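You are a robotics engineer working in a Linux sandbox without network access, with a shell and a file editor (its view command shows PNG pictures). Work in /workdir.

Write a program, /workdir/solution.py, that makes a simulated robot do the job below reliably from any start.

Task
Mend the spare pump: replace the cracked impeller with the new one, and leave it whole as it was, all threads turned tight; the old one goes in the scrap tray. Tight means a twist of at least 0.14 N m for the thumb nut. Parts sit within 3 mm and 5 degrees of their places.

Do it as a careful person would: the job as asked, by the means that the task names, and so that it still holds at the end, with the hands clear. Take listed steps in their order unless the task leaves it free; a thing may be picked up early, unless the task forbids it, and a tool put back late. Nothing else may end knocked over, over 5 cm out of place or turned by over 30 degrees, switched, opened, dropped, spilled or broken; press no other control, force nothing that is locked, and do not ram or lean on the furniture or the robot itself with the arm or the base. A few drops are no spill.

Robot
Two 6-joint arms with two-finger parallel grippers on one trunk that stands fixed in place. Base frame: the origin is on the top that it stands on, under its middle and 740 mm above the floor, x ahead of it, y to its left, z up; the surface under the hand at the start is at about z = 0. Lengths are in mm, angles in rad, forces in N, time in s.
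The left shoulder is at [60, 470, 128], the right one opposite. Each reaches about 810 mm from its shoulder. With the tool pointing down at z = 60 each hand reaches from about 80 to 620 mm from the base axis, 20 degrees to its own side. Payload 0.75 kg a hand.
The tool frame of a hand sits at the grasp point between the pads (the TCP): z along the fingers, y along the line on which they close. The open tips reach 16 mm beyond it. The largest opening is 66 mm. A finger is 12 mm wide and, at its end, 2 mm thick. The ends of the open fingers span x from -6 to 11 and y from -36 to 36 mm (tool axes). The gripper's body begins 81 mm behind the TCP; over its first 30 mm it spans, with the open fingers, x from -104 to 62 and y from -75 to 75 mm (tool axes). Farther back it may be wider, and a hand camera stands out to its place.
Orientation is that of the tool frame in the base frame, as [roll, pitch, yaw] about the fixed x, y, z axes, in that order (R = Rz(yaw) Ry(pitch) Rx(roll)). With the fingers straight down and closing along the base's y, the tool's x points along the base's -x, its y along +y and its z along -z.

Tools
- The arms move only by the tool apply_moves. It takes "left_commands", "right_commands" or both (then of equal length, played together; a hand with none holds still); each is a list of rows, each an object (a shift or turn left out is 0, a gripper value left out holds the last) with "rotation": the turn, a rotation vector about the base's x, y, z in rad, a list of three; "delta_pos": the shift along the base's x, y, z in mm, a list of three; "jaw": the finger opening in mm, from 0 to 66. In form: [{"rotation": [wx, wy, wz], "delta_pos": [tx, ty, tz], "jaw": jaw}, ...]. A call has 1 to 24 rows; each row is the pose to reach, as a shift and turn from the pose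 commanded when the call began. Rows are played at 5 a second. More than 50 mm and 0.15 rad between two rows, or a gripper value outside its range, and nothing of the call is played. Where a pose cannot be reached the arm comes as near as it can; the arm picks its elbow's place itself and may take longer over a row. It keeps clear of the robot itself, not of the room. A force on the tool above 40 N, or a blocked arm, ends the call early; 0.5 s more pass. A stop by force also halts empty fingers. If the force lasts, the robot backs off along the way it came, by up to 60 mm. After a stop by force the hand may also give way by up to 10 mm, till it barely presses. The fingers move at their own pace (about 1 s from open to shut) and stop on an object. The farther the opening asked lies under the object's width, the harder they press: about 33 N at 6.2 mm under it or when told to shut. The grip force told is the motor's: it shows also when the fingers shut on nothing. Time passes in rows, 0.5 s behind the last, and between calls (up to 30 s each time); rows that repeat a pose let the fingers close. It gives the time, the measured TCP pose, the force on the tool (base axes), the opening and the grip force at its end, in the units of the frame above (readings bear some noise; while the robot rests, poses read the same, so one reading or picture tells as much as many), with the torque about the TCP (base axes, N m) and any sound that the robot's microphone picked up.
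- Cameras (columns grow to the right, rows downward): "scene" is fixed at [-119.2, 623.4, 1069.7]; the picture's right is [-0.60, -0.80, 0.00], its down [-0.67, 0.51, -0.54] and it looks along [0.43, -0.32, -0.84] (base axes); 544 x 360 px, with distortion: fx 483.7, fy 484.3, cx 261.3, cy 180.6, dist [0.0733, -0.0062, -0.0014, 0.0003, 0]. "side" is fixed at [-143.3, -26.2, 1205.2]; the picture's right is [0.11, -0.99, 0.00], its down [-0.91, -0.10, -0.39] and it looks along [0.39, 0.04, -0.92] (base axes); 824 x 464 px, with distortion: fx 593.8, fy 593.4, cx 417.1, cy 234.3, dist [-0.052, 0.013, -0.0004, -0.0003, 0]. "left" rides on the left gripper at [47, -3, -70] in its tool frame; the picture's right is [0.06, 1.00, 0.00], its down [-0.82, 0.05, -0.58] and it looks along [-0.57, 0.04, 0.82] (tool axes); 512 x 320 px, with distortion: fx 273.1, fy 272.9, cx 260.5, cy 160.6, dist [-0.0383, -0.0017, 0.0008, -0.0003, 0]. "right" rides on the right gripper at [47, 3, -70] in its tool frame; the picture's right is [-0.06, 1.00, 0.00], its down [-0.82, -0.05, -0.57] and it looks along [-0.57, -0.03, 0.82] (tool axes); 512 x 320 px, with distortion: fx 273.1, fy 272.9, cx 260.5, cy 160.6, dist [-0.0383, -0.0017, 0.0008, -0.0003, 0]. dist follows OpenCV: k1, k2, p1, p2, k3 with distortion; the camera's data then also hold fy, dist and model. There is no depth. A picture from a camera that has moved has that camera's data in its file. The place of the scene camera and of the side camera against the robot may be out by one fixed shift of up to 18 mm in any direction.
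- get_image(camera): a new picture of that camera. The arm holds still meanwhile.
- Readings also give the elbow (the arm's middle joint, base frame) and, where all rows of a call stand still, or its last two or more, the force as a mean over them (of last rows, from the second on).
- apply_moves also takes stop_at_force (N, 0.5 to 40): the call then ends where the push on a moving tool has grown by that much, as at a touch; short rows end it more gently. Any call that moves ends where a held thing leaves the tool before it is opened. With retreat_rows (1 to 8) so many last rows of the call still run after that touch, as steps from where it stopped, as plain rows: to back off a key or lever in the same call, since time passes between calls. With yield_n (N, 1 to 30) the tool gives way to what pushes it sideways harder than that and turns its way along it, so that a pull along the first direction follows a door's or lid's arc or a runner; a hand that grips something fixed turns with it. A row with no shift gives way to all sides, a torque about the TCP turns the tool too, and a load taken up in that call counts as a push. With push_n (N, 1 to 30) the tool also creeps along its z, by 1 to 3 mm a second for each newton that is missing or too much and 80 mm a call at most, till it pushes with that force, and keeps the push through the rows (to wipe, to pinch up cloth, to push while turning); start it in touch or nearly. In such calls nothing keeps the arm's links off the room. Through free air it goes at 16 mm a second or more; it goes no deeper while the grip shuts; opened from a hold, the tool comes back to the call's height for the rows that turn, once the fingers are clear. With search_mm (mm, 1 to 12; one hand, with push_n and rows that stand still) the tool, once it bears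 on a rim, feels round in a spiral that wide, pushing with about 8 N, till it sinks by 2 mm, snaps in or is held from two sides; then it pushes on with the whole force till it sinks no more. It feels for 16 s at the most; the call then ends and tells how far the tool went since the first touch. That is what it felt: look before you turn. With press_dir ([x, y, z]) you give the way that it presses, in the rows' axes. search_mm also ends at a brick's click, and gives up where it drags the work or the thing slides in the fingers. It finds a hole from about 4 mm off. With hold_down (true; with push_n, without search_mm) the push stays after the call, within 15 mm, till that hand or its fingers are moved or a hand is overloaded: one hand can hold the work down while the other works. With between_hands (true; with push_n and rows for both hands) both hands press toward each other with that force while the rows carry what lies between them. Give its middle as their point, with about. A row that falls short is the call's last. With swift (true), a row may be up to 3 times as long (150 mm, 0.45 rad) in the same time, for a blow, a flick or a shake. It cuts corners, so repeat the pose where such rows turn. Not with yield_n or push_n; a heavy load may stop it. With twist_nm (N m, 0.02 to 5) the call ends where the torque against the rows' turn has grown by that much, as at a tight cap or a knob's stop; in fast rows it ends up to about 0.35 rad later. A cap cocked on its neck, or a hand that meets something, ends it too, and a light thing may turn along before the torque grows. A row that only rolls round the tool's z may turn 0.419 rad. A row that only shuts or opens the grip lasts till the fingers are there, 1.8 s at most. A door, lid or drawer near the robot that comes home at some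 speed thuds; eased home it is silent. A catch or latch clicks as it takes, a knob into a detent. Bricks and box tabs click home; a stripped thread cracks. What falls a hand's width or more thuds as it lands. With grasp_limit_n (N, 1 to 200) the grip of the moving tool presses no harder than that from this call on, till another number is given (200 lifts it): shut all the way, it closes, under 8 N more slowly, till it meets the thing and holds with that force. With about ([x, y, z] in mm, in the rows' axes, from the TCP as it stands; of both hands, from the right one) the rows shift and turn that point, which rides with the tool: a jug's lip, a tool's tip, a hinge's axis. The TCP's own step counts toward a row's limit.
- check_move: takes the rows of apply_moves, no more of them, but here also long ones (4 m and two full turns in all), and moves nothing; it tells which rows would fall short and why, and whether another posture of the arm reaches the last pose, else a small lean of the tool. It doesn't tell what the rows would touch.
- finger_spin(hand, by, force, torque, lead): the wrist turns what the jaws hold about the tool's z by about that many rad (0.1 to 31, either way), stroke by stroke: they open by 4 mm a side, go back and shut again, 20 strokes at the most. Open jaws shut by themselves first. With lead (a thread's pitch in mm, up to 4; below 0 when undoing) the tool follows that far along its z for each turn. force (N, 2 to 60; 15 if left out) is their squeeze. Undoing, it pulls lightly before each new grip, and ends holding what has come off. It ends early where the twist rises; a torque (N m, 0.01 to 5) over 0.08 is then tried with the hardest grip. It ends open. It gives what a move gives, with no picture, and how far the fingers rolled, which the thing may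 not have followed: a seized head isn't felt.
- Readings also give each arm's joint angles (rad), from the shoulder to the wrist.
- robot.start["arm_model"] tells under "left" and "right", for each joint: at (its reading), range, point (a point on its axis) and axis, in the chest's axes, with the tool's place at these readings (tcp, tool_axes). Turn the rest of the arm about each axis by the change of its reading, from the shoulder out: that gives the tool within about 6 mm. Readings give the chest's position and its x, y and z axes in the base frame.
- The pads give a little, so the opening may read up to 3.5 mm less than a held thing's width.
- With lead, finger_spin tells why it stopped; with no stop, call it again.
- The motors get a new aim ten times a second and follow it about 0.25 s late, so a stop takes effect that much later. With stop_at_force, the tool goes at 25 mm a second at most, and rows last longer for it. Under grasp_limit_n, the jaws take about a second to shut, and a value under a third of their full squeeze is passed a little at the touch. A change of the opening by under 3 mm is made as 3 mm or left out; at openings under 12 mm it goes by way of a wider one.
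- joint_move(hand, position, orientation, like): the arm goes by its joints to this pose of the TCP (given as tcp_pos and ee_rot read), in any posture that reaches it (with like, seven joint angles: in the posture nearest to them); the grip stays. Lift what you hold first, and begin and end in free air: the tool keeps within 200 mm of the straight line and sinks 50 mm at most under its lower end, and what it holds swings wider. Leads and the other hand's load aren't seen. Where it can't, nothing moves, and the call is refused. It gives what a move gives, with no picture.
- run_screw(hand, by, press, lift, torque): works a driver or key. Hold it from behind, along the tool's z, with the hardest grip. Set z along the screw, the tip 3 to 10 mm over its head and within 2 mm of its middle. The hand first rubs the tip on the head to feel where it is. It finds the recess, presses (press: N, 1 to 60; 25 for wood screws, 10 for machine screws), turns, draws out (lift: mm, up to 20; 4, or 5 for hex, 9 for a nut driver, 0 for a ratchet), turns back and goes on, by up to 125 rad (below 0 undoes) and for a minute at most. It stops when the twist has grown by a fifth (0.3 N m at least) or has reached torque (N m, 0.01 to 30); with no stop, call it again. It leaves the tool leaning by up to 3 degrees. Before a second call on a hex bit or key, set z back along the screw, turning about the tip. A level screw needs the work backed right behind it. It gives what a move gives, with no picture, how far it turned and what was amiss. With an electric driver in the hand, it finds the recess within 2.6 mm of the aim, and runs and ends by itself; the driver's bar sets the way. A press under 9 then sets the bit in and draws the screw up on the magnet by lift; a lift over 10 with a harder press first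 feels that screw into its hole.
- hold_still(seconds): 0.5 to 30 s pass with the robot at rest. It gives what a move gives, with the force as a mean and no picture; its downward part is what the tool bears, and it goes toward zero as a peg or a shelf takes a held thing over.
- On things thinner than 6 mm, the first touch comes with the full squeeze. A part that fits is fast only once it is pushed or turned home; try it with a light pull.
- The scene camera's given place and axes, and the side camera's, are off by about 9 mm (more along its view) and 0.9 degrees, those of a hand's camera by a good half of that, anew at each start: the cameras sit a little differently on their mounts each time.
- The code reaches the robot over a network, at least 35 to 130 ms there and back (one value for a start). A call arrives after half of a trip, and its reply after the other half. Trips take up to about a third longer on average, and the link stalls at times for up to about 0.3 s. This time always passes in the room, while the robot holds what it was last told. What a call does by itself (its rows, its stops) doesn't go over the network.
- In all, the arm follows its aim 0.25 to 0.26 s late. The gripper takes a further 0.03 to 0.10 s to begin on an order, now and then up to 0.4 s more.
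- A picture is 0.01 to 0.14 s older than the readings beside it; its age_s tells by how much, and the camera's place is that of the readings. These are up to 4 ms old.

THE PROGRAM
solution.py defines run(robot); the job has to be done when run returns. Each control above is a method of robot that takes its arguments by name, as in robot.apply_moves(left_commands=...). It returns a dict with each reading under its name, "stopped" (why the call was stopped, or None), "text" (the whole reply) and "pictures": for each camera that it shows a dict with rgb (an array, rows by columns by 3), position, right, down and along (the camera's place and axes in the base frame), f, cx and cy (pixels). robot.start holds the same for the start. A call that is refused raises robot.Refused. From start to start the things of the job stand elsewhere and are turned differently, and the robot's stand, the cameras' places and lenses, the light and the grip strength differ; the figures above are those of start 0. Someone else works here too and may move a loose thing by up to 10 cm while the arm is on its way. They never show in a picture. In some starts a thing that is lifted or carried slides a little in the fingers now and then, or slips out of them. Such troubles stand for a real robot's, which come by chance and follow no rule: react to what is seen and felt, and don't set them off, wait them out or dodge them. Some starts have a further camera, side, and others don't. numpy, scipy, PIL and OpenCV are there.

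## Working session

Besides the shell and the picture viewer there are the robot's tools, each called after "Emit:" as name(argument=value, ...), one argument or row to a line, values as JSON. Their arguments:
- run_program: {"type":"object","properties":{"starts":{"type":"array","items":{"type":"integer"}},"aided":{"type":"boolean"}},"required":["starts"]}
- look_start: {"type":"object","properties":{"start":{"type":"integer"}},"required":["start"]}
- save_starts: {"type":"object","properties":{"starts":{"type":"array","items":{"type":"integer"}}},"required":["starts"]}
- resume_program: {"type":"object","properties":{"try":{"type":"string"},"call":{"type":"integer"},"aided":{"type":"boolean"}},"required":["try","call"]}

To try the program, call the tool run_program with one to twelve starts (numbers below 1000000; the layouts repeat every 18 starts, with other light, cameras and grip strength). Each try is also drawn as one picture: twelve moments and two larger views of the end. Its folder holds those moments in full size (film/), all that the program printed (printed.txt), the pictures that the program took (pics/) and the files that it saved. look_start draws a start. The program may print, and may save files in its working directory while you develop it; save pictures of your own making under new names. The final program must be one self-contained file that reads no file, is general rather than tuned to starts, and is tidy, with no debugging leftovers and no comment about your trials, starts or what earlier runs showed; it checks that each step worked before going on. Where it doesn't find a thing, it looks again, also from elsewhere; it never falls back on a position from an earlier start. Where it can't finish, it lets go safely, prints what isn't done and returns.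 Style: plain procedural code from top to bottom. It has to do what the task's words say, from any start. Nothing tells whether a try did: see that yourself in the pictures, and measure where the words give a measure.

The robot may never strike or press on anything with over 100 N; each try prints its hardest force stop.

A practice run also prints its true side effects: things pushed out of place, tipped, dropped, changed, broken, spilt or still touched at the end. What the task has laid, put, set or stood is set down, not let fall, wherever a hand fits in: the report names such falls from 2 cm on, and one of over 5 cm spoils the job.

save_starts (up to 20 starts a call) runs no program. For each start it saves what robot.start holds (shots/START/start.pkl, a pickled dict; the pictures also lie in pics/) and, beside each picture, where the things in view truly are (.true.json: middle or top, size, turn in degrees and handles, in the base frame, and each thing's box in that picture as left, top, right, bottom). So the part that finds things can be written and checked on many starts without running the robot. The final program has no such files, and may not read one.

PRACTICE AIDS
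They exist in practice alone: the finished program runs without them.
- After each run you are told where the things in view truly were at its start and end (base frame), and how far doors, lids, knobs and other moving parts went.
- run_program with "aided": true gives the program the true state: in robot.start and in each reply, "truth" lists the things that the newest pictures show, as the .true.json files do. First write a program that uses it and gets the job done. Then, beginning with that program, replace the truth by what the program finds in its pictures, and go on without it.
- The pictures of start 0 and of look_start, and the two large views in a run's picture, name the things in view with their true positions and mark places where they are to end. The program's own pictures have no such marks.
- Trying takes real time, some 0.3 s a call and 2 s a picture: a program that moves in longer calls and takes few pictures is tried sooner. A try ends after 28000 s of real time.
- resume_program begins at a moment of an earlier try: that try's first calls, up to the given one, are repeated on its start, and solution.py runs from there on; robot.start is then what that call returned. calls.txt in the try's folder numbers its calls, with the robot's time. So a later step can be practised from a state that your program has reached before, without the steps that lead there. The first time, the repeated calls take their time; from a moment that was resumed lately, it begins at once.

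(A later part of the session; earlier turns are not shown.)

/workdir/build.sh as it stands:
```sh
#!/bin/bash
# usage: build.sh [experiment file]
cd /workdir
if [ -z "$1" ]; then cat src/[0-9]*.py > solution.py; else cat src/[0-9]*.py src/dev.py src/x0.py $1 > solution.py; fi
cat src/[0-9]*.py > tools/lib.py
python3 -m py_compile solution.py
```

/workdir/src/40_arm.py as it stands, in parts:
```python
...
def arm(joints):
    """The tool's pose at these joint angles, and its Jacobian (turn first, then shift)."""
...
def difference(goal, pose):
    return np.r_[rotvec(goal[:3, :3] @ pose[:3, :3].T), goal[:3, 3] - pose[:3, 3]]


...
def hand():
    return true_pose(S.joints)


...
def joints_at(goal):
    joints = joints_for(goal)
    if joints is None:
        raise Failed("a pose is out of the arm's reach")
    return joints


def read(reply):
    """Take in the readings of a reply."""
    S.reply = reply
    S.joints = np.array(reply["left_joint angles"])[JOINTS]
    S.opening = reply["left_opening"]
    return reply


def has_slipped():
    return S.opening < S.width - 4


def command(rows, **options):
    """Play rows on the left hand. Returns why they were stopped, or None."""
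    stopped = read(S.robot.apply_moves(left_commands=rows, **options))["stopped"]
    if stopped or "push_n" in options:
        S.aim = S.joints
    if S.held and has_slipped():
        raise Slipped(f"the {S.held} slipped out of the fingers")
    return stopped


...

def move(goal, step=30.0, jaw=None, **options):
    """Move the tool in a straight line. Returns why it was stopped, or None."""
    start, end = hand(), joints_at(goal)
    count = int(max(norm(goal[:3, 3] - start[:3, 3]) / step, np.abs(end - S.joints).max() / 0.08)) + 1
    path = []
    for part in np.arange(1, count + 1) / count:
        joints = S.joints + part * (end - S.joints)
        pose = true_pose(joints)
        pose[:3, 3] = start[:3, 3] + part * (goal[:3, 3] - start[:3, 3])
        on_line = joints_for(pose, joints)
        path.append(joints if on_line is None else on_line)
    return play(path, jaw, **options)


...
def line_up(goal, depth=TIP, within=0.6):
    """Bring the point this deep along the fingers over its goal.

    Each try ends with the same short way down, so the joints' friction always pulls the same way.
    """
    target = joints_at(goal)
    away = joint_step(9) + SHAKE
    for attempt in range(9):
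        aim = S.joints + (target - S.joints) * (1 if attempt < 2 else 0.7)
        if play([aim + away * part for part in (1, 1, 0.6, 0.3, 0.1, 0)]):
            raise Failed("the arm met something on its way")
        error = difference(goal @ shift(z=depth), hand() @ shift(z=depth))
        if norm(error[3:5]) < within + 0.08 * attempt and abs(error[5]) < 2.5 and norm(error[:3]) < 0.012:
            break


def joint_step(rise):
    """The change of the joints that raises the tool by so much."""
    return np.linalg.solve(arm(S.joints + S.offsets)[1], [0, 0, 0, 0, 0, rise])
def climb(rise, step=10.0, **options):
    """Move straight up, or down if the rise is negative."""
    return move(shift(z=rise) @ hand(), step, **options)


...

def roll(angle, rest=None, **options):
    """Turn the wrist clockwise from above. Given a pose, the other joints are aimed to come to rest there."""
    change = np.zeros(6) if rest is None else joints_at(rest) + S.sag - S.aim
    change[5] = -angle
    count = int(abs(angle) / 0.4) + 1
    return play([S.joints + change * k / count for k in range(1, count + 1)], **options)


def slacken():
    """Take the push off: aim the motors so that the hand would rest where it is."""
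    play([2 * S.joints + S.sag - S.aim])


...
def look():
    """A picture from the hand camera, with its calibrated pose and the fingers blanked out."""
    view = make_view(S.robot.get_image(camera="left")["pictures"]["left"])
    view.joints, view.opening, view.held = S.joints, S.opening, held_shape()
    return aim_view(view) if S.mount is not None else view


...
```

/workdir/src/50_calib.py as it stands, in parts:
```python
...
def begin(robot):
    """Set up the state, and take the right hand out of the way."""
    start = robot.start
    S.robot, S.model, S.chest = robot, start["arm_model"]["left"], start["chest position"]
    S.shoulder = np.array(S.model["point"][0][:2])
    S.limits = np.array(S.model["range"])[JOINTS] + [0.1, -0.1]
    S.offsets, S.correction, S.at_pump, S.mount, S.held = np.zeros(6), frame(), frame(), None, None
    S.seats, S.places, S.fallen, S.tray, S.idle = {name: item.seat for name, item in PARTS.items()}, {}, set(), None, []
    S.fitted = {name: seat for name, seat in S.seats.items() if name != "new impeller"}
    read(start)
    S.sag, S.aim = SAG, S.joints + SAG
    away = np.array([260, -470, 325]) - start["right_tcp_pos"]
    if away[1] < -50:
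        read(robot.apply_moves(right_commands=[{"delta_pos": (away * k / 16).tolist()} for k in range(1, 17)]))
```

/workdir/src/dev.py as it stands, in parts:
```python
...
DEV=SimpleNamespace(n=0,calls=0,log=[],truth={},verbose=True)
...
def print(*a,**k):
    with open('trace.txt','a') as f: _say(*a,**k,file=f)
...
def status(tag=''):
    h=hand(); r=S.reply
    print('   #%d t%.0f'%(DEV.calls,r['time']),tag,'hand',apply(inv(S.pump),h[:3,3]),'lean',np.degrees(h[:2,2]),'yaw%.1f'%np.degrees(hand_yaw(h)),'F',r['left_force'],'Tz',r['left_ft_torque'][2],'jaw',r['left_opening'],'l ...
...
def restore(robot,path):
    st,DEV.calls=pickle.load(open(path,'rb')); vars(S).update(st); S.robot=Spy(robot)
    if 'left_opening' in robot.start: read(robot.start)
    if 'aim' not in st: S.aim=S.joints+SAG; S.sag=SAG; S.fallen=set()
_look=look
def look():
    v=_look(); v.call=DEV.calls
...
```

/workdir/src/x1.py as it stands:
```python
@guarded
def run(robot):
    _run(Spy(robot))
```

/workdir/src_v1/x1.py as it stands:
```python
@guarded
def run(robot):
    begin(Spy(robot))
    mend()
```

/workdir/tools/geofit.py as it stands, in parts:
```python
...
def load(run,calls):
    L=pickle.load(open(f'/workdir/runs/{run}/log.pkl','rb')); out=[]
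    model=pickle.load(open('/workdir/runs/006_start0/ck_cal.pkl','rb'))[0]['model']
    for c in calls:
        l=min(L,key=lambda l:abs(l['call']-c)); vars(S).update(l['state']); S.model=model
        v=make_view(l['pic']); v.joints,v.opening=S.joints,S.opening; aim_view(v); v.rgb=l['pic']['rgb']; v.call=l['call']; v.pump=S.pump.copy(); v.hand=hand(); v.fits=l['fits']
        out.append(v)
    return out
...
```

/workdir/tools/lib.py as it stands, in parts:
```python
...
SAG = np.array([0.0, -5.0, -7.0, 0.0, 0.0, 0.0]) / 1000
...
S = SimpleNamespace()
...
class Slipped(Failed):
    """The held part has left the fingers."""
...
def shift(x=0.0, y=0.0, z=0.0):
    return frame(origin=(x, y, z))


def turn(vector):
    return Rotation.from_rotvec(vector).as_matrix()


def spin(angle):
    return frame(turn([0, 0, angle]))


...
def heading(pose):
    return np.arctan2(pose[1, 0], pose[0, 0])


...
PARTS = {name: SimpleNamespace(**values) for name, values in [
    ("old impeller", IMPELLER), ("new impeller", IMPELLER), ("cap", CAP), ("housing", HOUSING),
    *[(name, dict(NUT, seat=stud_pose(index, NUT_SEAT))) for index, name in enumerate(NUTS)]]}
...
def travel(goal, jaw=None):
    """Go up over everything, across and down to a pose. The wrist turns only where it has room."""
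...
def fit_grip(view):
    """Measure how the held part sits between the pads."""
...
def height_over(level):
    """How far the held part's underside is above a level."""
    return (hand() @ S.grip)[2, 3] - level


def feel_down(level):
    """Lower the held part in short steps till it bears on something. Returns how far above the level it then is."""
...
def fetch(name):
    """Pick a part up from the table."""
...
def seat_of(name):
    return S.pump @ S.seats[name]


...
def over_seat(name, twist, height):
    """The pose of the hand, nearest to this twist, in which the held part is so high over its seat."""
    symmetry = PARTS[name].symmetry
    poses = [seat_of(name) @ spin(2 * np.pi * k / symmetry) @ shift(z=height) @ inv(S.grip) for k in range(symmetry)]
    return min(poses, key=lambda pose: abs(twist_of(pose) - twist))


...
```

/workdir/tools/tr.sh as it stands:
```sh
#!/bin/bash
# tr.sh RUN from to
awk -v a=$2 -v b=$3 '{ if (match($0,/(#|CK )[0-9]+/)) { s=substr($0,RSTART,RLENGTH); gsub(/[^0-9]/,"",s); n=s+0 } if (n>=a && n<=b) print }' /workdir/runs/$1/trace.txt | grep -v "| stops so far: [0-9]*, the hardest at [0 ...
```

```bash
cd /workdir && head -12 runs/036_start9/trace.txt; sed -n 58,70p runs/036_start9/calls.txt; echo; sed -n 58,70p runs/037_start9/calls.txt; ls runs/036_start9 runs/037_start9; python3 -c "
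import pickle
st,n=pickle.load(open('runs/031_start9/ck_63.pkl','rb')); print(n, st['opening'], st['width'], st['held']); print(st['reply']['text'])
st,n=pickle.load(open('runs/037_start9/ck_63.pkl','rb')); print(n, st['opening'], st['width'], st['held']); print(st['reply']['text'])
"
```

```text
CK 63 == find_again first nut first nut
SLIP first nut at [325.41 117.16  44.73] rel [133.29  76.12]
Traceback (most recent call last):
  File "solution.py", line 1510, in see_through
    if step(name):
       ~~~~^^^^^^
  File "solution.py", line 1661, in <lambda>
    see_through(lambda n:(_ for _ in ()).throw(Slipped()) if S.held else True,'first nut')
                         ~~~~~~~~~~~~~~~~~~~~~^^^^^^^^^^^
  File "solution.py", line 1661, in <genexpr>
    see_through(lambda n:(_ for _ in ()).throw(Slipped()) if S.held else True,'first nut')
<run_path>.Slipped
58 118.9 s apply_moves
59 120.1 s apply_moves
60 120.2 s get_image
61 121.7 s apply_moves
62 123.1 s apply_moves
63 124.9 s apply_moves
64 125.7 s apply_moves

58 118.9 s apply_moves
59 120.1 s apply_moves
60 120.2 s get_image
61 121.7 s apply_moves
62 123.1 s apply_moves
63 124.8 s apply_moves
64 126.2 s apply_moves
65 127.9 s apply_moves
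66 129.4 s apply_moves
67 131.8 s apply_moves
68 133.3 s apply_moves
69 134.7 s apply_moves
70 136.1 s apply_moves
runs/036_start9:
calls.txt
ck_63.pkl
film
film.png
log.pkl
printed.txt
solution.py
trace.txt

runs/037_start9:
calls.txt
ck_63.pkl
ck_64.pkl
ck_89.pkl
film
film.png
log.pkl
pics
printed.txt
solution.py
trace.txt
63 0.0 19.7 first nut
time: 124.9
left_tcp_pos: [333.1, 120.4, 65.2]
left_ee_rot: [-3.112, 0.088, -2.74]
left_force: [-0.4, -1.0, 1.3]
left_ft_torque: [0.07, 0.09, -0.01]
left_opening: 0.0
left_grip_force: 24.0
left_joint angles: [0.942, 0.356, 0.0, 1.642, -0.086, 1.096, 1.379]
left_elbow: [154.0, 340.2, 388.0]
right_tcp_pos: [259.3, -469.8, 330.5]
right_ee_rot: [3.138, -0.012, -3.138]
right_force: [-0.1, -0.4, -0.6]
right_ft_torque: [-0.01, 0.01, -0.02]
right_opening: 65.9
right_grip_force: 0.0
right_joint angles: [-0.002, -0.456, 0.0, 1.663, 0.003, 1.948, -0.005]
right_elbow: [-19.2, -470.2, 424.0]
left joints allow a turn about the tool's z of: [4.363, -1.571]
chest position: [0.0, 0.1, 128.1]
chest axes: [[1.0, 0.0, 0.0], [0.0, 1.0, 0.0], [0.0, 0.0, 1.0]]
stopped in row 6 (left hand): the held thing left the tool; the commanded pose is now the measured one
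63 19.7 19.7 first nut
time: 124.8
left_tcp_pos: [333.2, 120.9, 65.0]
left_ee_rot: [-3.112, 0.085, -2.74]
left_force: [1.0, 0.4, 1.1]
left_ft_torque: [0.07, 0.12, 0.0]
left_opening: 19.7
left_grip_force: 32.5
left_joint angles: [0.941, 0.356, 0.0, 1.642, -0.086, 1.096, 1.379]
left_elbow: [154.2, 340.0, 388.0]
right_tcp_pos: [259.1, -469.9, 330.7]
right_ee_rot: [3.138, -0.012, -3.138]
right_force: [0.5, -0.1, 0.6]
right_ft_torque: [-0.03, -0.02, 0.02]
right_opening: 65.9
right_grip_force: 0.0
right_joint angles: [-0.002, -0.456, 0.0, 1.663, 0.003, 1.948, -0.005]
right_elbow: [-19.0, -470.0, 424.0]
left joints allow a turn about the tool's z of: [4.363, -1.571]
chest position: [0.0, 0.1, 128.1]
chest axes: [[1.0, 0.0, 0.0], [0.0, 1.0, 0.0], [0.0, 0.0, 1.0]]
```

```bash
cd /workdir && ./build.sh src/x1.py
```

```text
(no output)
```

Emit:
run_program(
  starts=[4,9,13,14],
)

```text
start 4: the program ran to its end; ended at 984 s after 596 calls; force stops 0; side effects: wp housing is still touched; picture: runs/038_start4/film.png
truly, at the start (base frame, mm): new impeller middle [284.0, 312.0, 11.0], turned 168.0 degrees; pump housing middle [245.0, 150.0, 117.0], turned -90.0 degrees; thumb nut middle [298.0, 150.0, 132.0], turned -90.0 degrees; thumb nut middle [230.0, 194.0, 132.0], turned -90.0 degrees; thumb nut middle [230.0, 106.0, 132.0], turned -90.0 degrees; scrap top [235.0, -70.0, 4.0], turned -90.0 degrees; leaflet middle [548.0, 417.0, 133.0], turned -88.0 degrees
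truly, at the end (base frame, mm): new impeller middle [250.0, 150.0, 96.0], turned -1.0 degrees; pump housing middle [60.0, 153.0, 34.0], turned 9.0 degrees; shaft cap middle [250.0, 150.0, 114.0], turned -82.0 degrees; thumb nut middle [381.0, 125.0, 8.0], turned 138.0 degrees; thumb nut middle [391.0, 196.0, 8.0], turned -173.0 degrees; thumb nut middle [198.0, 291.0, 8.0], turned -72.0 degrees; cracked impeller middle [229.0, -46.0, 15.0], turned 94.0 degrees; scrap top [235.0, -70.0, 4.0], turned -90.0 degrees; scrap tray middle [235.0, -70.0, 14.0], turned -90.0 degrees

start 9: the program ran to its end; ended at 923 s after 607 calls; force stops 0; side effects: none; picture: runs/038_start9/film.png
truly, at the start (base frame, mm): new impeller middle [345.0, 28.0, 11.0], turned 47.0 degrees; pump housing middle [195.0, 50.0, 117.0], turned -90.0 degrees; thumb nut middle [248.0, 50.0, 132.0], turned -90.0 degrees; thumb nut middle [180.0, 94.0, 132.0], turned -90.0 degrees; thumb nut middle [180.0, 6.0, 132.0], turned -90.0 degrees; scrap top [185.0, -170.0, 4.0], turned -90.0 degrees; scrap tray middle [185.0, -170.0, 14.0], turned -90.0 degrees; leaflet middle [419.0, 428.0, 133.0], turned -82.0 degrees
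truly, at the end (base frame, mm): new impeller middle [200.0, 50.0, 96.0], turned 0.0 degrees; pump housing middle [195.0, 51.0, 117.0], turned -90.0 degrees; thumb nut middle [248.0, 50.0, 133.0], turned -8.0 degrees; thumb nut middle [67.0, 131.0, 8.0], turned 144.0 degrees; thumb nut middle [118.0, 192.0, 8.0], turned 157.0 degrees; cracked impeller middle [180.0, -158.0, 15.0], turned 88.0 degrees; scrap top [185.0, -171.0, 4.0], turned -90.0 degrees; scrap tray middle [185.0, -171.0, 14.0], turned -90.0 degrees; leaflet middle [419.0, 428.0, 133.0], turned -82.0 degrees

start 13: the program ran to its end; ended at 949 s after 565 calls; force stops 0; side effects: none; picture: runs/038_start13/film.png
truly, at the start (base frame, mm): new impeller middle [10.0, 244.0, 11.0], turned 152.0 degrees; pump housing middle [145.0, 150.0, 117.0], turned -90.0 degrees; thumb nut middle [198.0, 150.0, 132.0], turned -90.0 degrees; thumb nut middle [130.0, 194.0, 132.0], turned -90.0 degrees; thumb nut middle [130.0, 106.0, 132.0], turned -90.0 degrees; scrap top [135.0, -70.0, 4.0], turned -90.0 degrees; leaflet middle [387.0, 385.0, 133.0], turned -77.0 degrees
truly, at the end (base frame, mm): new impeller middle [150.0, 150.0, 96.0], turned -91.0 degrees; pump housing middle [145.0, 151.0, 117.0], turned -90.0 degrees; thumb nut middle [198.0, 150.0, 133.0], turned 112.0 degrees; thumb nut middle [260.0, 263.0, 8.0], turned -45.0 degrees; thumb nut middle [220.0, 24.0, 8.0], turned 145.0 degrees; cracked impeller middle [137.0, -51.0, 15.0], turned 85.0 degrees; scrap top [135.0, -70.0, 4.0], turned -90.0 degrees; scrap tray middle [135.0, -70.0, 14.0], turned -90.0 degrees; leaflet middle [387.0, 385.0, 133.0], turned -77.0 degrees

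start 14: the program ran to its end; ended at 876 s after 570 calls; force stops 0; side effects: none; picture: runs/038_start14/film.png
truly, at the start (base frame, mm): new impeller middle [305.0, 16.0, 11.0], turned -29.0 degrees; pump housing middle [145.0, 50.0, 117.0], turned -90.0 degrees; thumb nut middle [198.0, 50.0, 132.0], turned -90.0 degrees; thumb nut middle [130.0, 94.0, 132.0], turned -90.0 degrees; thumb nut middle [130.0, 6.0, 132.0], turned -90.0 degrees; scrap top [135.0, -170.0, 4.0], turned -90.0 degrees; leaflet middle [390.0, 364.0, 133.0], turned -96.0 degrees; scrap tray middle [135.0, -170.0, 14.0], turned -90.0 degrees
truly, at the end (base frame, mm): new impeller middle [150.0, 50.0, 96.0], turned -91.0 degrees; pump housing middle [146.0, 51.0, 117.0], turned -90.0 degrees; thumb nut middle [198.0, 50.0, 133.0], turned 95.0 degrees; thumb nut middle [275.0, 99.0, 8.0], turned -34.0 degrees; thumb nut middle [50.0, 181.0, 8.0], turned -79.0 degrees; cracked impeller middle [128.0, -157.0, 15.0], turned 83.0 degrees; scrap top [135.0, -171.0, 4.0], turned -90.0 degrees; scrap tray middle [135.0, -171.0, 14.0], turned -90.0 degrees; leaflet middle [390.0, 364.0, 133.0], turned -96.0 degrees
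```

```bash
cd /workdir && python3 tools/sum.py 038
```

```text
038_start4 search#338[2.8,0.1,-9.0] r0.4 search#384[-1.3,1.3,-6.5] r-0.1 search#434[-4.0,-2.1,-4.2] search#451[0.1,2.1,-38.8] search#467[-2.5,-3.2,-5.3] search#490[-6.8,5.1,-4.2] search#513[3.3,2.2,-20.0] #515 FAILED the housing does not go on <- run run see_through push_on insert let_go515 search#562[-3.2,-1.3,-3.1] search#580[0.9,-2.5,-4.5] Stopped: row 1 steps farther than a row can; nothing moved. Not done: put the housing on; turn the first nut tight; turn the second nut tight; turn th let_go585 The hand could not get clear: row 1 steps farther than a row can; nothing moved.
038_start9 r0.6 r1.5 let_go435 r-0.1 search#498[-0.1,0.6,-39.2] r0.1 T0[] Stopped: row 1 steps farther than a row can; nothing moved. Not done: turn the first nut tight; turn the second nut tight; turn the third nut tight. let_go602
038_start13 search#367[-0.5,0.8,-5.8] r0.3 r0.4 search#455[-0.1,-0.1,-38.8] r0.1 search#496[-1.8,0.0,-4.3] T0[] Stopped: row 1 steps farther than a row can; nothing moved. Not done: turn the first nut tight; turn the second nut tight; turn the third nut tight. let_go560
038_start14 r0.0 r0.6 r0.2 search#502[-0.5,-1.5,-4.6] T0[] Stopped: row 1 steps farther than a row can; nothing moved. Not done: turn the first nut tight; turn the second nut tight; turn the third nut tight. let_go565
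```

```bash
cd /workdir && tools/tr.sh 038_start14 480 600 200; echo; tools/tr.sh 038_start4 395 600 200
```

```text
 #482 fit_resting first nut share 0.94 [ 11.33 126.48 0.02] moved [ 1.08 -1.22 0. ] tilt 0 yaw 4.0
 #484 t734 line_up() hand [-134.36 76.97 37.68] lean [-0.1 -0.18] yaw56.6 F [-1.2, 0.6, 1.3] Tz 0.05 jaw 30.8 lead [ 0.6 -2.6 -0.7]
 #487 t737 lower_to(22.02,) 1.0 hand [-133.98 74.92 21.07] lean [-0.05 -0.53] yaw56.5 F [-0.5, -1.4, 3.0] Tz 0.03 jaw 30.8 lead [ 0.2 -0.5 -1.8]
 #488 t738 grasp() 1.0 hand [-132.92 74.76 21.07] lean [ 0.25 -0.58] yaw56.7 F [-0.1, -0.6, 7.4] Tz 0.01 jaw 19.3 lead [-0.9 -0.4 -1.8]
 #494 pump fit 0.86 [-0.19 -0.05 0.18] [ 0.79 -1.56 1.27]
 #494 fit_grip share 0.91 [-1.53 0.23 22.12] tilt [-2.99 -0.45] yaw -130.0
 #497 t751 line_up(22, 0.4) hand [ 47.7 -3.02 160.11] lean [1.17 2.92] yaw80.1 F [0.8, -1.1, 2.2] Tz 0.03 jaw 19.3 lead [ 0.7 0.7 -0.6]
 #498 pump fit 0.86 [-0.06 -0.02 -0.04] [-0.59 0.12 -0.37]
 #498 fit_grip share 0.96 [-1.82 0.26 22.69] tilt [-3.65 -0.46] yaw -130.1
 #499 t753 line_up(22, 0.4) hand [ 47.4 -2.93 162.29] lean [0.79 3.41] yaw80.4 F [0.5, -2.2, 2.5] Tz 0.04 jaw 19.3 lead [ 0.8 0.3 -0.9]
 #501 t755 feel_down(128.6,) 4.4 hand [ 47.43 -2.97 155.57] lean [0.78 3.41] yaw80.2 F [0.6, -2.0, 9.8] Tz -0.01 jaw 19.3 lead [ 0.8 0.4 -2.4]
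 #502 apply_moves | the left tool went since the first touch: [-0.5, -1.5, -4.6] / stopped in row 4 (left hand): it sank and bears again, or is held from two sides; the commanded pose is now the measu
 #503 t766 feel_down(128.6,) -0.3 hand [ 47.75 -4.3 150.8 ] lean [0.9 3.86] yaw79.6 F [0.2, -2.8, 7.6] Tz 0.02 jaw 19.3 lead [-0. 0. -2.5]
 #504 t770 roll(5.35,) hand [ 49.69 -3.35 149.1 ] lean [1.9 4.79] yaw133.0 F [0.6, -1.4, 5.1] Tz 0.05 jaw 19.6 lead [-2. -1. -0.8]
 #506 t772 comes_off() 0.0 hand [ 50.25 -2.88 148.75] lean [2.05 4.06] yaw132.6 F [1.0, -4.7, 5.9] Tz -0.02 jaw 19.6 lead [0. 0. 0.]
 #511 t780 roll(-5.42,) hand [ 46.75 -3.51 188.81] lean [-1.42 -0.89] yaw81.5 F [2.3, -8.0, 1.9] Tz -0.02 jaw 30.4 lead [1.3 2.3 5.6]
 #514 pump fit 0.86 [-0.04 0.01 -0.48] [-0.03 -0.23 -0.36]
 #518 t789 line_up() hand [ 48.65 -0.27 166.83] lean [ 0.02 -0.08] yaw82.1 F [1.3, -0.7, 3.6] Tz 0.03 jaw 30.4 lead [ 3.7 1.1 -6.3]
 #520 t791 lower_to(149.91,) 1.0 hand [ 48.89 0.67 149.79] lean [-0.01 0.03] yaw82.0 F [0.6, -1.2, 2.5] Tz -0.01 jaw 30.4 lead [ 3.3 0.4 -6. ]
 #521 t793 grasp() 1.0 hand [ 48.7 1.13 149.2 ] lean [0.06 0.18] yaw82.1 F [-0.9, 0.1, 6.0] Tz 0.0 jaw 19.6 lead [ 3.5 -0.1 -5.4]
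 #522 t796 roll(5.39,) hand [ 48.22 1.08 148.01] lean [-0.08 -1.14] yaw134.8 F [3.3, -5.9, 2.5] Tz 0.02 jaw 19.6 lead [-2.4 0. 3.2]
 #524 t801 roll(-5.37,) hand [ 44.27 0.16 146.84] lean [-1.99 -0.96] yaw81.6 F [2.9, -6.1, 0.2] Tz -0.02 jaw 30.6 lead [1.5 1. 5.1]
 #529 pump fit 0.85 [ 0.06 0.03 -0.31] [-0.65 0.59 -0.73]
 #531 t809 line_up() hand [ 47.45 -0.28 166.21] lean [ 0.33 -0.1 ] yaw82.7 F [-0.7, -1.6, 2.4] Tz -0.01 jaw 30.6 lead [ 4.3 1. -5.8]
 #533 t811 lower_to(149.23,) 1.0 hand [ 49.07 0.66 149.79] lean [ 0.34 -0.1 ] yaw82.7 F [0.7, -2.0, 2.2] Tz 0.06 jaw 30.6 lead [ 2.6 0.3 -6. ]
 #534 t813 grasp() 1.0 hand [ 48.58 0.6 149.2 ] lean [ 0.44 -0.06] yaw82.4 F [0.6, -3.1, 9.4] Tz -0.02 jaw 19.3 lead [ 3.1 0.3 -5.4]
 #535 t816 roll(5.4,) hand [ 48.83 1. 148.74] lean [ 0.67 -0.53] yaw134.0 F [1.6, -6.0, 1.4] Tz 0.0 jaw 19.3 lead [-1.2 0.1 3.7]
 #537 t821 roll(-5.39,) hand [ 45.25 0.23 147.46] lean [-0.97 -0.79] yaw81.9 F [1.6, -5.8, -0.1] Tz -0.04 jaw 31.3 lead [2.3 0.9 5. ]
 #538 t823 grasp() 1.0 hand [ 49. 0.61 147.47] lean [-0.73 -0.96] yaw82.3 F [4.2, -8.0, -0.1] Tz -0.03 jaw 19.3 lead [-1.4 0.5 5. ]
 #539 t826 roll(5.4,) hand [ 49.2 0.69 146.71] lean [0.96 0.04] yaw133.3 F [2.3, -6.4, 0.3] Tz 0.02 jaw 19.3 lead [-0.3 0.3 4.6]
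 #541 t831 roll(-5.4,) hand [ 46.84 -0.38 147.61] lean [-0.7 -0.03] yaw81.9 F [2.1, -6.7, -0.5] Tz 0.05 jaw 31.3 lead [2.1 1.4 4.8]
 #542 t832 grasp() 1.0 hand [ 49.56 0.29 147.61] lean [-0.46 -0.19] yaw82.5 F [4.5, -9.7, -0.1] Tz -0.02 jaw 19.6 lead [-0.7 0.7 4.8]
 #543 t836 roll(5.4,) hand [ 49.18 0.41 147.45] lean [ 1.31 -0.33] yaw133.2 F [2.5, -8.8, 0.1] Tz 0.01 jaw 19.6 lead [0.2 0.8 4.1]
 #545 t841 roll(-5.41,) hand [ 47. 0.73 146.4 ] lean [-0.29 -0.01] yaw82.2 F [2.8, -7.4, 1.3] Tz 0.0 jaw 30.6 lead [2.4 0.5 5.4]
 #546 t842 grasp() 1.0 hand [ 48.9 1.08 146.7 ] lean [-0.05 -0.17] yaw82.6 F [3.2, -9.0, -0.2] Tz -0.03 jaw 19.8 lead [0.5 0.2 5.1]
 #547 t846 roll(5.4,) hand [ 48.26 0.75 145.85] lean [1.37 0.41] yaw133.5 F [2.4, -8.3, -1.0] Tz 0.01 jaw 19.8 lead [1.6 0.1 5.2]
 #549 t850 roll(-5.4,) hand [ 47.85 -0.29 146.7 ] lean [0.09 0.12] yaw82.3 F [2.1, -7.8, 1.4] Tz 0.01 jaw 30.8 lead [2. 1.2 4.8]
 #550 t852 grasp() 1.0 hand [ 48.66 0.09 146.11] lean [0.09 0.12] yaw82.4 F [2.4, -8.8, 0.3] Tz 0.0 jaw 19.6 lead [1.2 0.8 5.4]
 #551 t853 roll(1.44,) hand [ 49.05 0.78 145.99] lean [-0.22 0.74] yaw0.6 F [0.9, -2.5, -5.9] Tz 0.03 jaw 19.6 lead [0.9 0.3 4.9]
CK 554 == tighten first nut 
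 #556 t859 roll(-1.43,) hand [ 49.33 0.38 187.24] lean [ 0.67 -1.98] yaw82.2 F [2.4, -7.1, 2.1] Tz -0.02 jaw 30.8 lead [1.5 1.8 4.6]
 #559 pump fit 0.84 [-0.01 -0.06 -0.02] [ 1.16 -0.3 0.4 ]
 #562 t866 line_up() hand [ 48.57 -0.14 162.24] lean [0.03 0.13] yaw82.7 F [-0.9, -1.4, 2.9] Tz 0.02 jaw 30.8 lead [ 2.9 0.8 -5.8]
 #564 t868 lower_to(146.3,) 1.0 hand [ 48.55 0.1 146.41] lean [-0.01 0.23] yaw82.7 F [-0.3, -0.5, 1.9] Tz 0.0 jaw 30.8 lead [ 2.8 0.8 -5.4]
 #565 t870 grasp() 1.0 hand [ 48.02 0.45 145.82] lean [-0.15 0.31] yaw82.3 F [0.3, -1.1, 6.7] Tz 0.03 jaw 19.8 lead [ 3.3 0.4 -4.8]
Stopped: row 1 steps farther than a row can; nothing moved. Not done: turn the first nut tight; turn the second nut tight; turn the third nut tight.
CK 565 == let_go 

 #397 fit_resting housing share 0.90 [ 44.68 155.32 0.15] moved [0.13 0.3 0. ] tilt 0 yaw -146.3
 #399 t639 roll(0.77,) hand [-196.23 10.8 179.02] lean [-0.06 1.06] yaw-85.2 F [0.6, 4.0, -1.8] Tz 0.02 jaw 37.6 lead [ 0.8 -1.8 0.6]
 #403 fit_resting housing share 0.93 [ 44.41 155.45 0.43] moved [-0.27 0.13 0. ] tilt 0 yaw -146.6
 #405 t645 line_up() hand [-197.49 9.07 91.24] lean [-0.09 0.15] yaw-85.8 F [-0.7, -1.0, 1.3] Tz 0.02 jaw 37.6 lead [ 1.8 1.4 -4. ]
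 #408 t649 lower_to(63.43,) 1.0 hand [-196.49 9.73 62.86] lean [0.02 0.26] yaw-86.0 F [-0.2, -0.7, 2.2] Tz 0.05 jaw 37.6 lead [ 0.6 1.1 -3.9]
 #409 t650 grasp() 1.0 hand [-196. 9.24 62.35] lean [0.15 0.02] yaw-85.9 F [0.4, -1.0, 6.5] Tz 0.0 jaw 22.6 lead [ 0.2 1.6 -3.3]
 #412 t655 roll(-2.0,) hand [-195.39 13.31 235.03] lean [ 0.53 -0.38] yaw28.3 F [0.3, -2.7, 0.4] Tz 0.0 jaw 22.6 lead [0.5 1.7 3. ]
 #415 fit_grip share 0.80 [-1.23 -0.09 61.22] tilt [0.25 0.15] yaw -119.2
 #421 t668 line_up(63, 0.4) hand [ -0.91 -1.16 200.25] lean [-0.43 0.1 ] yaw60.2 F [2.6, -4.1, 0.1] Tz 0.0 jaw 22.6 lead [2.8 2.8 2.3]
 #422 fit_grip share 0.82 [-1.26 -0.08 61.22] tilt [0.27 0.13] yaw -119.2
 #428 t679 line_up(63, 0.4) hand [ -0.56 -0.26 201.67] lean [-0.24 -0.25] yaw59.9 F [1.7, -3.0, 2.2] Tz 0.02 jaw 22.6 lead [1.3 1.6 1.3]
 #433 t686 feel_down(84.5,) 36.6 hand [ -1.38 -1.76 182.31] lean [ 0.28 -0.95] yaw59.9 F [-0.1, -2.4, 9.4] Tz 0.06 jaw 22.6 lead [ 2.1 3.1 -4.4]
 #434 apply_moves | the left tool went since the first touch: [-4.0, -2.1, -4.2]
 #435 t704 feel_down(84.5,) 32.7 hand [ -5.98 -4.54 178.34] lean [ 1.84 -3.1 ] yaw58.2 F [9.3, -10.9, 12.8] Tz -0.21 jaw 22.6 lead [ 0.3 0.1 -5. ]
 #439 fit_grip share 0.53 [-0.38 -2.5 61.5 ] tilt [-0.36 2.23] yaw -119.3
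 #442 t713 line_up(63, 0.4) hand [ -0.67 -0.64 200.62] lean [-1.84 1.8 ] yaw59.7 F [0.3, -1.3, 2.3] Tz 0.01 jaw 23.2 lead [10.2 -4. 3.1]
 #443 fit_grip share 0.73 [-0.91 -3.61 61.08] tilt [0.4 4.05] yaw -120.9
 #446 t719 line_up(63, 0.4) hand [ 0.54 -0.43 199.78] lean [-3.81 1.89] yaw58.1 F [1.2, -2.1, 1.8] Tz -0.02 jaw 23.2 lead [10. -4.8 4.2]
 #450 t724 feel_down(84.5,) 36.6 hand [ 0.83 -1.62 182.26] lean [-3.7 1.49] yaw58.4 F [-0.1, -3.5, 7.3] Tz 0.04 jaw 23.2 lead [ 9.8 -3.8 1.7]
 #451 apply_moves | the left tool went since the first touch: [0.1, 2.1, -38.8] / stopped in row 4 (left hand): it sank and bears again, or is held from two sides; the commanded pose is now the measur
 #452 t735 feel_down(84.5,) -2.0 hand [ 1.21 0. 143.52] lean [-0.93 -3.02] yaw56.6 F [0.6, -1.7, 9.7] Tz -0.04 jaw 22.6 lead [-0.1 0.2 -2.5]
 #456 fit_grip share 0.67 [-2.29 -0.37 59.84] tilt [2.58 0.63] yaw -123.0
 #460 t748 line_up(63, 0.4) hand [ -0.12 -0.01 199.39] lean [-1.73 -1.87] yaw56.2 F [3.3, -6.1, 1.6] Tz -0.02 jaw 22.6 lead [-0.4 2.5 2.7]
 #461 fit_grip share 0.82 [-2.28 0.35 59.78] tilt [ 2.58 -0.36] yaw -125.5
 #463 t752 line_up(63, 0.4) hand [ -0.01 0.31 197.42] lean [-1.22 -2.17] yaw53.8 F [3.7, -6.0, 1.3] Tz 0.01 jaw 22.6 lead [0.2 2.9 4. ]
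 #466 t756 feel_down(84.5,) 47.4 hand [ -0.24 -0.66 191.69] lean [-0.58 -3.25] yaw53.7 F [1.2, -5.0, 9.6] Tz -0.02 jaw 22.6 lead [ 0.5 3.9 -5.3]
 #467 apply_moves | the left tool went since the first touch: [-2.5, -3.2, -5.3] / stopped in row 4 (left hand): it sank and bears again, or is held from two sides; the commanded pose is now the measu
 #468 t767 feel_down(84.5,) 41.9 hand [ -2.94 -4.06 186.17] lean [-0.01 -4.08] yaw53.5 F [-0.3, 0.4, 10.1] Tz -0.05 jaw 22.6 lead [ 0.7 0.3 -5. ]
 #471 fit_grip share 0.24 [-2.28 0.35 59.78] tilt [ 2.58 -0.36] yaw -125.5
 #477 t781 line_up(63, 0.4) hand [ 0.2 0.26 198.94] lean [-1.37 -2.26] yaw53.5 F [1.5, -2.6, 1.1] Tz 0.01 jaw 22.6 lead [ 0.7 1.4 -1.3]
 #478 fit_grip share 0.24 [-2.28 0.35 59.78] tilt [ 2.58 -0.36] yaw -125.5
 #481 t786 line_up(63, 0.4) hand [ 0.74 0.76 198.13] lean [-1.43 -2.37] yaw53.3 F [1.2, -3.3, 0.5] Tz 0.02 jaw 22.6 lead [0.5 1.7 0.1]
 #489 t797 feel_down(84.5,) 21.3 hand [ 4. 3.45 165.62] lean [-0.56 -2.94] yaw53.1 F [2.0, 2.0, 12.1] Tz -0.13 jaw 22.6 lead [-2.9 -0.6 -7.3]
 #490 apply_moves | the left tool went since the first touch: [-6.8, 5.1, -4.2]
 #491 t815 feel_down(84.5,) 17.5 hand [ -2.75 9.09 161.81] lean [ 1.1 -3.12] yaw55.3 F [11.1, -1.2, 11.1] Tz -0.4 jaw 22.6 lead [ 0.3 -1.4 -4.3]
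 #497 fit_grip share 0.33 [-2.28 0.35 59.78] tilt [ 2.58 -0.36] yaw -125.5
 #504 t834 line_up(63, 0.4) hand [ 0.56 0.43 200.8 ] lean [-1.07 -2.55] yaw53.7 F [1.1, -2.8, 1.3] Tz 0.05 jaw 22.8 lead [22.9 6.3 6.5]
 #505 fit_grip share 0.32 [-2.28 0.35 59.78] tilt [ 2.58 -0.36] yaw -125.5
 #509 t841 line_up(63, 0.4) hand [ -0.22 0.28 200.04] lean [-1.19 -2.35] yaw53.4 F [-0.1, 0.4, 1.5] Tz 0.01 jaw 22.8 lead [23.8 5.3 2.6]
 #512 t845 feel_down(84.5,) 43.5 hand [ -0.25 -1.38 187.78] lean [-0.96 -2.61] yaw53.4 F [-1.1, -2.3, 8.3] Tz 0.01 jaw 22.8 lead [23.8 6.8 -0.2]
 #513 apply_moves | the left tool went since the first touch: [3.3, 2.2, -20.0] / stopped in row 4 (left hand): it sank and bears again, or is held from two sides; the commanded pose is now the measur
 #514 t850 feel_down(84.5,) 23.0 hand [ 2.82 0.41 167.34] lean [-1.64 -3.41] yaw54.2 F [-1.1, -0.2, 10.8] Tz 0.03 jaw 22.4 lead [ 0.1 0.5 -5. ]
 #515 FAILED the housing does not go on <- run run see_through push_on insert
CK 515 == let_go housing
CK 516 == park housing
 #523 t864 feel_down(0.0,) 2.6 hand [-192.55 3.27 62.44] lean [-2.73 -1.33] yaw11.0 F [1.0, -0.3, 9.1] Tz -0.09 jaw 22.4 lead [-1.7 2.3 -8.3]
 #527 fit_resting housing share 0.87 [ 51.78 150.96 0.09] moved [2.94 1.64 0. ] tilt 0 yaw -46.1
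CK 527 == push_on housing 
 #529 fit_resting housing share 0.89 [ 51.56 150.64 0.12] moved [-0.22 -0.32 0. ] tilt 0 yaw -46.5
 #532 fit_resting housing share 0.97 [ 51.59 150.94 0.29] moved [0.04 0.3 0. ] tilt 0 yaw -46.5
 #537 t880 line_up() hand [-190.61 4.46 90.9 ] lean [-0.16 -0.03] yaw13.8 F [-0.5, 0.0, 1.4] Tz 0.01 jaw 38.4 lead [ 1.1 0.9 -4.9]
 #539 t883 lower_to(63.29,) 1.0 hand [-190.56 5. 63.66] lean [-0.15 -0.2 ] yaw14.1 F [0.0, -0.8, 2.3] Tz 0.03 jaw 38.4 lead [ 1. 0.8 -5. ]
 #540 t884 grasp() 1.0 hand [-190.56 5.13 63.02] lean [-0.15 -0.08] yaw13.5 F [-1.7, 0.6, 5.0] Tz -0.03 jaw 22.6 lead [ 1. 0.6 -4.3]
 #545 fit_grip share 0.83 [ 0.32 -0.01 62.13] tilt [-0.04 0.06] yaw -120.1
 #547 t894 line_up(63, 0.4) hand [ 0.32 0.21 200.7 ] lean [-0.01 -0.06] yaw58.9 F [0.8, -1.5, 1.6] Tz 0.02 jaw 22.6 lead [ 1.4 1.8 -3.1]
 #548 fit_grip share 0.83 [ 0.32 -0.03 62.12] tilt [-0.03 0.08] yaw -120.1
 #556 t908 line_up(63, 0.4) hand [ 0.82 0.04 203.24] lean [-0.17 -0.02] yaw59.2 F [0.3, -1.8, 2.1] Tz 0.01 jaw 22.6 lead [ 1. 2.7 -4.3]
 #561 t915 feel_down(84.5,) 35.0 hand [ -1.9 -1.87 181.61] lean [ 0.31 -0.41] yaw58.6 F [-1.8, -2.8, 11.8] Tz 0.02 jaw 22.6 lead [ 3.5 4.9 -7.6]
 #562 apply_moves | the left tool went since the first touch: [-3.2, -1.3, -3.1]
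 #563 t933 feel_down(84.5,) 31.9 hand [ -5.16 -3.01 178.41] lean [ 1.35 -2.84] yaw57.9 F [8.5, -14.0, 14.7] Tz -0.14 jaw 22.6 lead [ 0.1 -0.6 -4.1]
 #566 fit_grip share 0.68 [ 2.86 -3.19 61.55] tilt [-3.16 3.38] yaw -120.5
 #571 t945 line_up(63, 0.4) hand [ 0.24 -0.72 200.03] lean [-1.45 4.76] yaw59.2 F [2.7, -3.8, 1.7] Tz -0.03 jaw 23.2 lead [ 5. -7.3 9. ]
 #572 fit_grip share 0.78 [ 2.99 -3.71 61.57] tilt [-3.35 4.18] yaw -121.4
 #575 t950 line_up(63, 0.4) hand [ 0.43 -0.35 201.19] lean [-1.64 4.85] yaw58.1 F [0.4, -1.8, 2.0] Tz 0.04 jaw 23.2 lead [ 5.3 -8.3 4.8]
 #579 t956 feel_down(84.5,) 36.9 hand [ -0.15 -1.9 183.16] lean [-1.39 4.79] yaw58.5 F [-0.5, -4.5, 11.0] Tz 0.13 jaw 23.2 lead [ 6.1 -7. 2.7]
 #580 apply_moves | the left tool went since the first touch: [0.9, -2.5, -4.5] / stopped in row 4 (left hand): it sank and bears again, or is held from two sides; the commanded pose is now the measur
 #582 t969 feel_down(84.5,) 28.3 hand [ 1.28 -4.94 174.55] lean [-1.98 2.9 ] yaw57.3 F [-0.7, -0.3, 8.4] Tz 0.08 jaw 22.6 lead [-0.6 0.2 -5.8]
 #585 fit_grip share 0.72 [-2.11 -0.71 60.97] tilt [2.63 1.03] yaw -112.7
Stopped: row 1 steps farther than a row can; nothing moved. Not done: put the housing on; turn the first nut tight; turn the second nut tight; turn the third nut tight.
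CK 585 == let_go housing
CK 586 == park housing
 #594 t984 feel_down(0.0,) 1.6 hand [-191.48 5.77 62.61] lean [-2.6 -1.26] yaw37.1 F [-0.7, 3.2, 9.0] Tz 0.03 jaw 22.6 lead [ 0.2 1. -14.4]
The hand could not get clear: row 1 steps farther than a row can; nothing moved.
```

```bash
cd /workdir && python3 - <<'EOF'
p='src/40_arm.py'; s=open(p).read()
old=s[s.index('def command(rows'):s.index('def move(goal')]
new='''def command(rows, aim=None, **options):
    """Play rows that leave the left arm's motors with this aim. Returns why they were stopped, or None."""
    stopped = read(S.robot.apply_moves(left_commands=rows, **options))["stopped"]
    if stopped or "push_n" in options:
        S.aim, S.aim_known = S.joints, bool(stopped)
    elif aim is not None:
        S.aim = aim
    if S.held and has_slipped():
        raise Slipped(f"the {S.held} slipped out of the fingers")
    return stopped


def play(path, jaw=None, **options):
    """Move through a list of joint angles: the motors' aim changes by as much as the readings are to."""
    aims = [S.aim]
    for aim in np.array(path) + S.aim - S.joints:
        step, change = difference(arm(aim)[0], arm(aims[-1])[0]), np.abs(aim - aims[-1])
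        rows = change[5] / 0.4 if change[:5].max() < 1e-6 else max(norm(step[:3]) / 0.14, norm(step[3:]) / 45)
        aims += list(np.linspace(aims[-1], aim, int(rows) + 2)[1:])
    for first in range(1, len(aims), 20):
        steps = [difference(arm(aim)[0], arm(S.aim)[0]) for aim in aims[first:first + 20]]
        rows = [{"rotation": step[:3].tolist(), "delta_pos": step[3:].tolist()} for step in steps]
        if jaw is not None:
            rows[0]["jaw"] = jaw
        stopped = command(rows, aims[first + len(rows) - 1], **options)
        if stopped:
            return stopped
    return None


'''
s=s.replace(old,new)
old=s[s.index('def roll(angle'):s.index('def slacken')]
new='''def roll(angle, rest=None, **options):
    """Turn the wrist clockwise from above. Given a pose, the other joints are first aimed to come to rest there."""
    wrist = np.eye(6)[5]
    start = S.joints if rest is None else S.joints + (joints_at(rest) + S.sag - S.aim) * (1 - wrist)
    return play([start, start - angle * wrist], **options)


'''
s=s.replace(old,new)
s=s.replace('''abs(error[5]) < 2.5 and norm(error[:3]) < 0.012:
            break
''','''abs(error[5]) < 2.5 and norm(error[:3]) < 0.012:
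            break
    if S.aim_known:
        S.trail = S.aim - S.joints
    S.aim, S.aim_known = S.joints + S.trail, True
''')
s=s.replace('''    Each try ends with the same short way down, so the joints' friction always pulls the same way.
''','''    Each try ends with the same short way down, so the joints' friction always pulls the same way. The arm then
    trails its aim by a known amount, which gives the aim back where a push has lost track of it.
''')
open(p,'w').write(s)
p='src/50_calib.py'; s=open(p).read()
s=s.replace("S.sag, S.aim = SAG, S.joints + SAG","S.sag, S.aim, S.aim_known = SAG, S.joints + SAG, True")
open(p,'w').write(s)
p='src/dev.py'; s=open(p).read()
s=s.replace("S.fallen=set()\n","S.fallen=set()\n    if 'aim_known' not in st: S.aim_known=True\n")
open(p,'w').write(s)
EOF
grep -n "CK" runs/038_start4/trace.txt | sed -n 1,14p | cut -c1-80; for r in 4 9 13 14; do grep -h "line_up" runs/038_start$r/trace.txt | sed 's/.*lead//' | tr -d '[]' | awk '{printf "%.0f,%.0f,%.0f ", $1,$2,$3} END {print "\n"}'; done
```

```text
11:CK 19 == unscrew first nut 
44:CK 78 == park first nut
48:CK 90 == unscrew second nut 
79:CK 140 == park second nut
83:CK 153 == unscrew third nut 
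110:CK 195 == park third nut
113:CK 206 == pull_off housing 
120:CK 223 == park housing
123:CK 235 == pull_off cap 
130:CK 246 == park cap
134:CK 258 == pull_off old impeller 
141:CK 275 == scrap old impeller
151:CK 304 == push_on new impeller 
170:CK 347 == push_on cap 
1,1,4 -0,2,-4 -0,2,-1 1,1,-2 1,2,2 2,1,-6 1,1,-2 0,1,-5 2,1,0 2,1,-5 -1,-0,-0 -0,2,-5 0,1,-2 2,1,-4 3,3,2 1,2,1 10,-4,3 10,-5,4 -0,2,3 0,3,4 1,1,-1 0,2,0 23,6,6 24,5,3 1,1,-5 1,2,-3 1,3,-4 5,-7,9 5,-8,5 

4,1,7 1,4,5 0,2,-5 1,0,7 2,-0,-0 1,2,2 1,1,-5 2,2,-7 2,1,-6 2,2,-8 1,1,-3 1,-1,2 -0,-0,0 -1,-0,0 -1,2,3 0,-0,-3 0,0,8 1,-1,1 1,1,-3 0,2,-1 1,3,1 2,2,-2 1,2,-2 

1,1,2 0,2,-4 1,2,-2 2,-0,2 2,0,-1 1,1,-4 1,-1,-6 1,-1,-4 2,-2,-6 1,-1,-4 1,-1,-5 2,-0,-4 3,-0,-2 2,-1,-2 2,-0,1 -0,1,-0 1,1,-1 1,2,-4 2,2,0 1,2,1 -0,3,-5 1,2,-4 -1,3,-3 

1,0,-0 1,5,2 1,4,-6 1,1,-4 -0,0,-0 -1,1,-4 0,1,4 1,-1,-4 1,-0,-1 -0,-1,-3 0,0,-2 1,-1,0 1,-2,8 0,1,5 -1,1,5 -0,1,-4 1,3,6 0,3,7 1,-3,-1 1,1,-1 1,0,-1 4,1,-6 4,1,-6 3,1,-6 
```

```bash
cd /workdir && python3 - <<'EOF'
p='src/40_arm.py'; s=open(p).read()
s=s.replace("S.aim, S.aim_known = S.joints, bool(stopped)","S.aim = S.joints")
s=s.replace('''    if S.aim_known:
        S.trail = S.aim - S.joints
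    S.aim, S.aim_known = S.joints + S.trail, True
''','''    S.sag, S.aim = SAG, S.joints + SAG - away / 2
''')
s=s.replace('''so the joints' friction always pulls the same way. The arm then
    trails its aim by a known amount, which gives the aim back where a push has lost track of it.
''','''so the joints' friction always pulls the same way
    and the arm trails its aim by a known amount.
''')
open(p,'w').write(s)
p='src/50_calib.py'; s=open(p).read()
s=s.replace("S.sag, S.aim, S.aim_known = SAG, S.joints + SAG, True","S.sag, S.aim = SAG, S.joints + SAG")
open(p,'w').write(s)
p='src/dev.py'; s=open(p).read()
s=s.replace("    if 'aim_known' not in st: S.aim_known=True\n","")
open(p,'w').write(s)
EOF
grep -n "CK" runs/038_start4/trace.txt | sed -n 14,17p | cut -c1-80
cat > src/x2.py <<'EOF'
def wiggle(radius, yaw, push, n=24):
    t=np.arange(1,n+1)/n
    env=np.minimum(1,np.minimum(4*t,6*(1-t)))
    rows=[{"delta_pos":[float(e*radius*np.cos(6*np.pi*k)),float(e*radius*np.sin(6*np.pi*k)),0],"rotation":[0,0,float(e*yaw*np.sin(4*np.pi*k))]} for k,e in zip(t,env)]
    return command(rows,push_n=push)
@guarded
def run(robot):
    restore(robot,'/workdir/runs/038_start4/ck_393.pkl')
    DEV.verbose=False
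    name='housing'; item=PARTS[name]
    z=hand()[:3,2]
    for tilt in (1,2,4,8):
      for sh in (0,2,6):
        ax=turn([np.radians(tilt),0,0])@z
        try: r=S.robot.check_move(left_commands=[{"rotation":(0.3*ax).tolist(),"delta_pos":[sh,0,0]}])
        except robot.Refused as e: print('refused',tilt,sh,e)
    fetch(name); S.correction=S.at_pump; seat=seat_of(name)[:3,3]
    rng=np.random.default_rng(1)
    for k in range(10):
        travel(over_seat(name,0.9,item.entry+14))
        fit_grip(look())
        off=shift(*rng.normal(0,0.7,2)); dy=rng.normal(0,0.012)
        g=over_seat(name,0.9,item.entry+7)
        line_up(off@g@spin(dy),item.grip,0.5)
        gap=feel_down(seat[2]+item.rest)
        def where(): p=inv(seat_of(name))@hand()@S.grip; return p[:3,3],np.degrees(heading(p)).round(1)
        print('TRY',k,off[:2,3],np.degrees(-dy).round(1),'gap %.1f'%gap,*where())
        for j in range(3):
            if gap<1: break
            wiggle(3.5,0.04,3); status('wiggled'); gap=height_over(seat[2]+item.rest)
            print('  WIG gap %.1f'%gap,*where())
        climb(item.entry + 14 - height_over(seat[2]), 4, stop_at_force=25)
EOF
./build.sh src/x2.py
```

```text
170:CK 347 == push_on cap 
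189:CK 393 == push_on housing 
233:CK 515 == let_go housing
234:CK 516 == park housing
```

Emit:
resume_program(
  try="038_start4",
  call=393,
)

```text
start 4: the program ran to its end; ended at 1019 s after 201 calls; force stops 0; side effects: wp housing is still touched; picture: runs/039_start4/film.png
truly, at the start (base frame, mm): new impeller middle [284.0, 312.0, 11.0], turned 168.0 degrees; pump housing middle [245.0, 150.0, 117.0], turned -90.0 degrees; thumb nut middle [298.0, 150.0, 132.0], turned -90.0 degrees; thumb nut middle [230.0, 194.0, 132.0], turned -90.0 degrees; thumb nut middle [230.0, 106.0, 132.0], turned -90.0 degrees; scrap top [235.0, -70.0, 4.0], turned -90.0 degrees; leaflet middle [548.0, 417.0, 133.0], turned -88.0 degrees
truly, at the end (base frame, mm): new impeller middle [250.0, 150.0, 96.0], turned 2.0 degrees; pump housing middle [255.0, 153.0, 170.0], turned 29.0 degrees; thumb nut middle [381.0, 125.0, 8.0], turned 138.0 degrees; thumb nut middle [391.0, 196.0, 8.0], turned -173.0 degrees; thumb nut middle [198.0, 291.0, 8.0], turned -72.0 degrees; cracked impeller middle [229.0, -46.0, 15.0], turned 94.0 degrees; scrap top [235.0, -70.0, 4.0], turned -90.0 degrees; scrap tray middle [235.0, -70.0, 14.0], turned -90.0 degrees; leaflet middle [548.0, 417.0, 133.0], turned -88.0 degrees
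```

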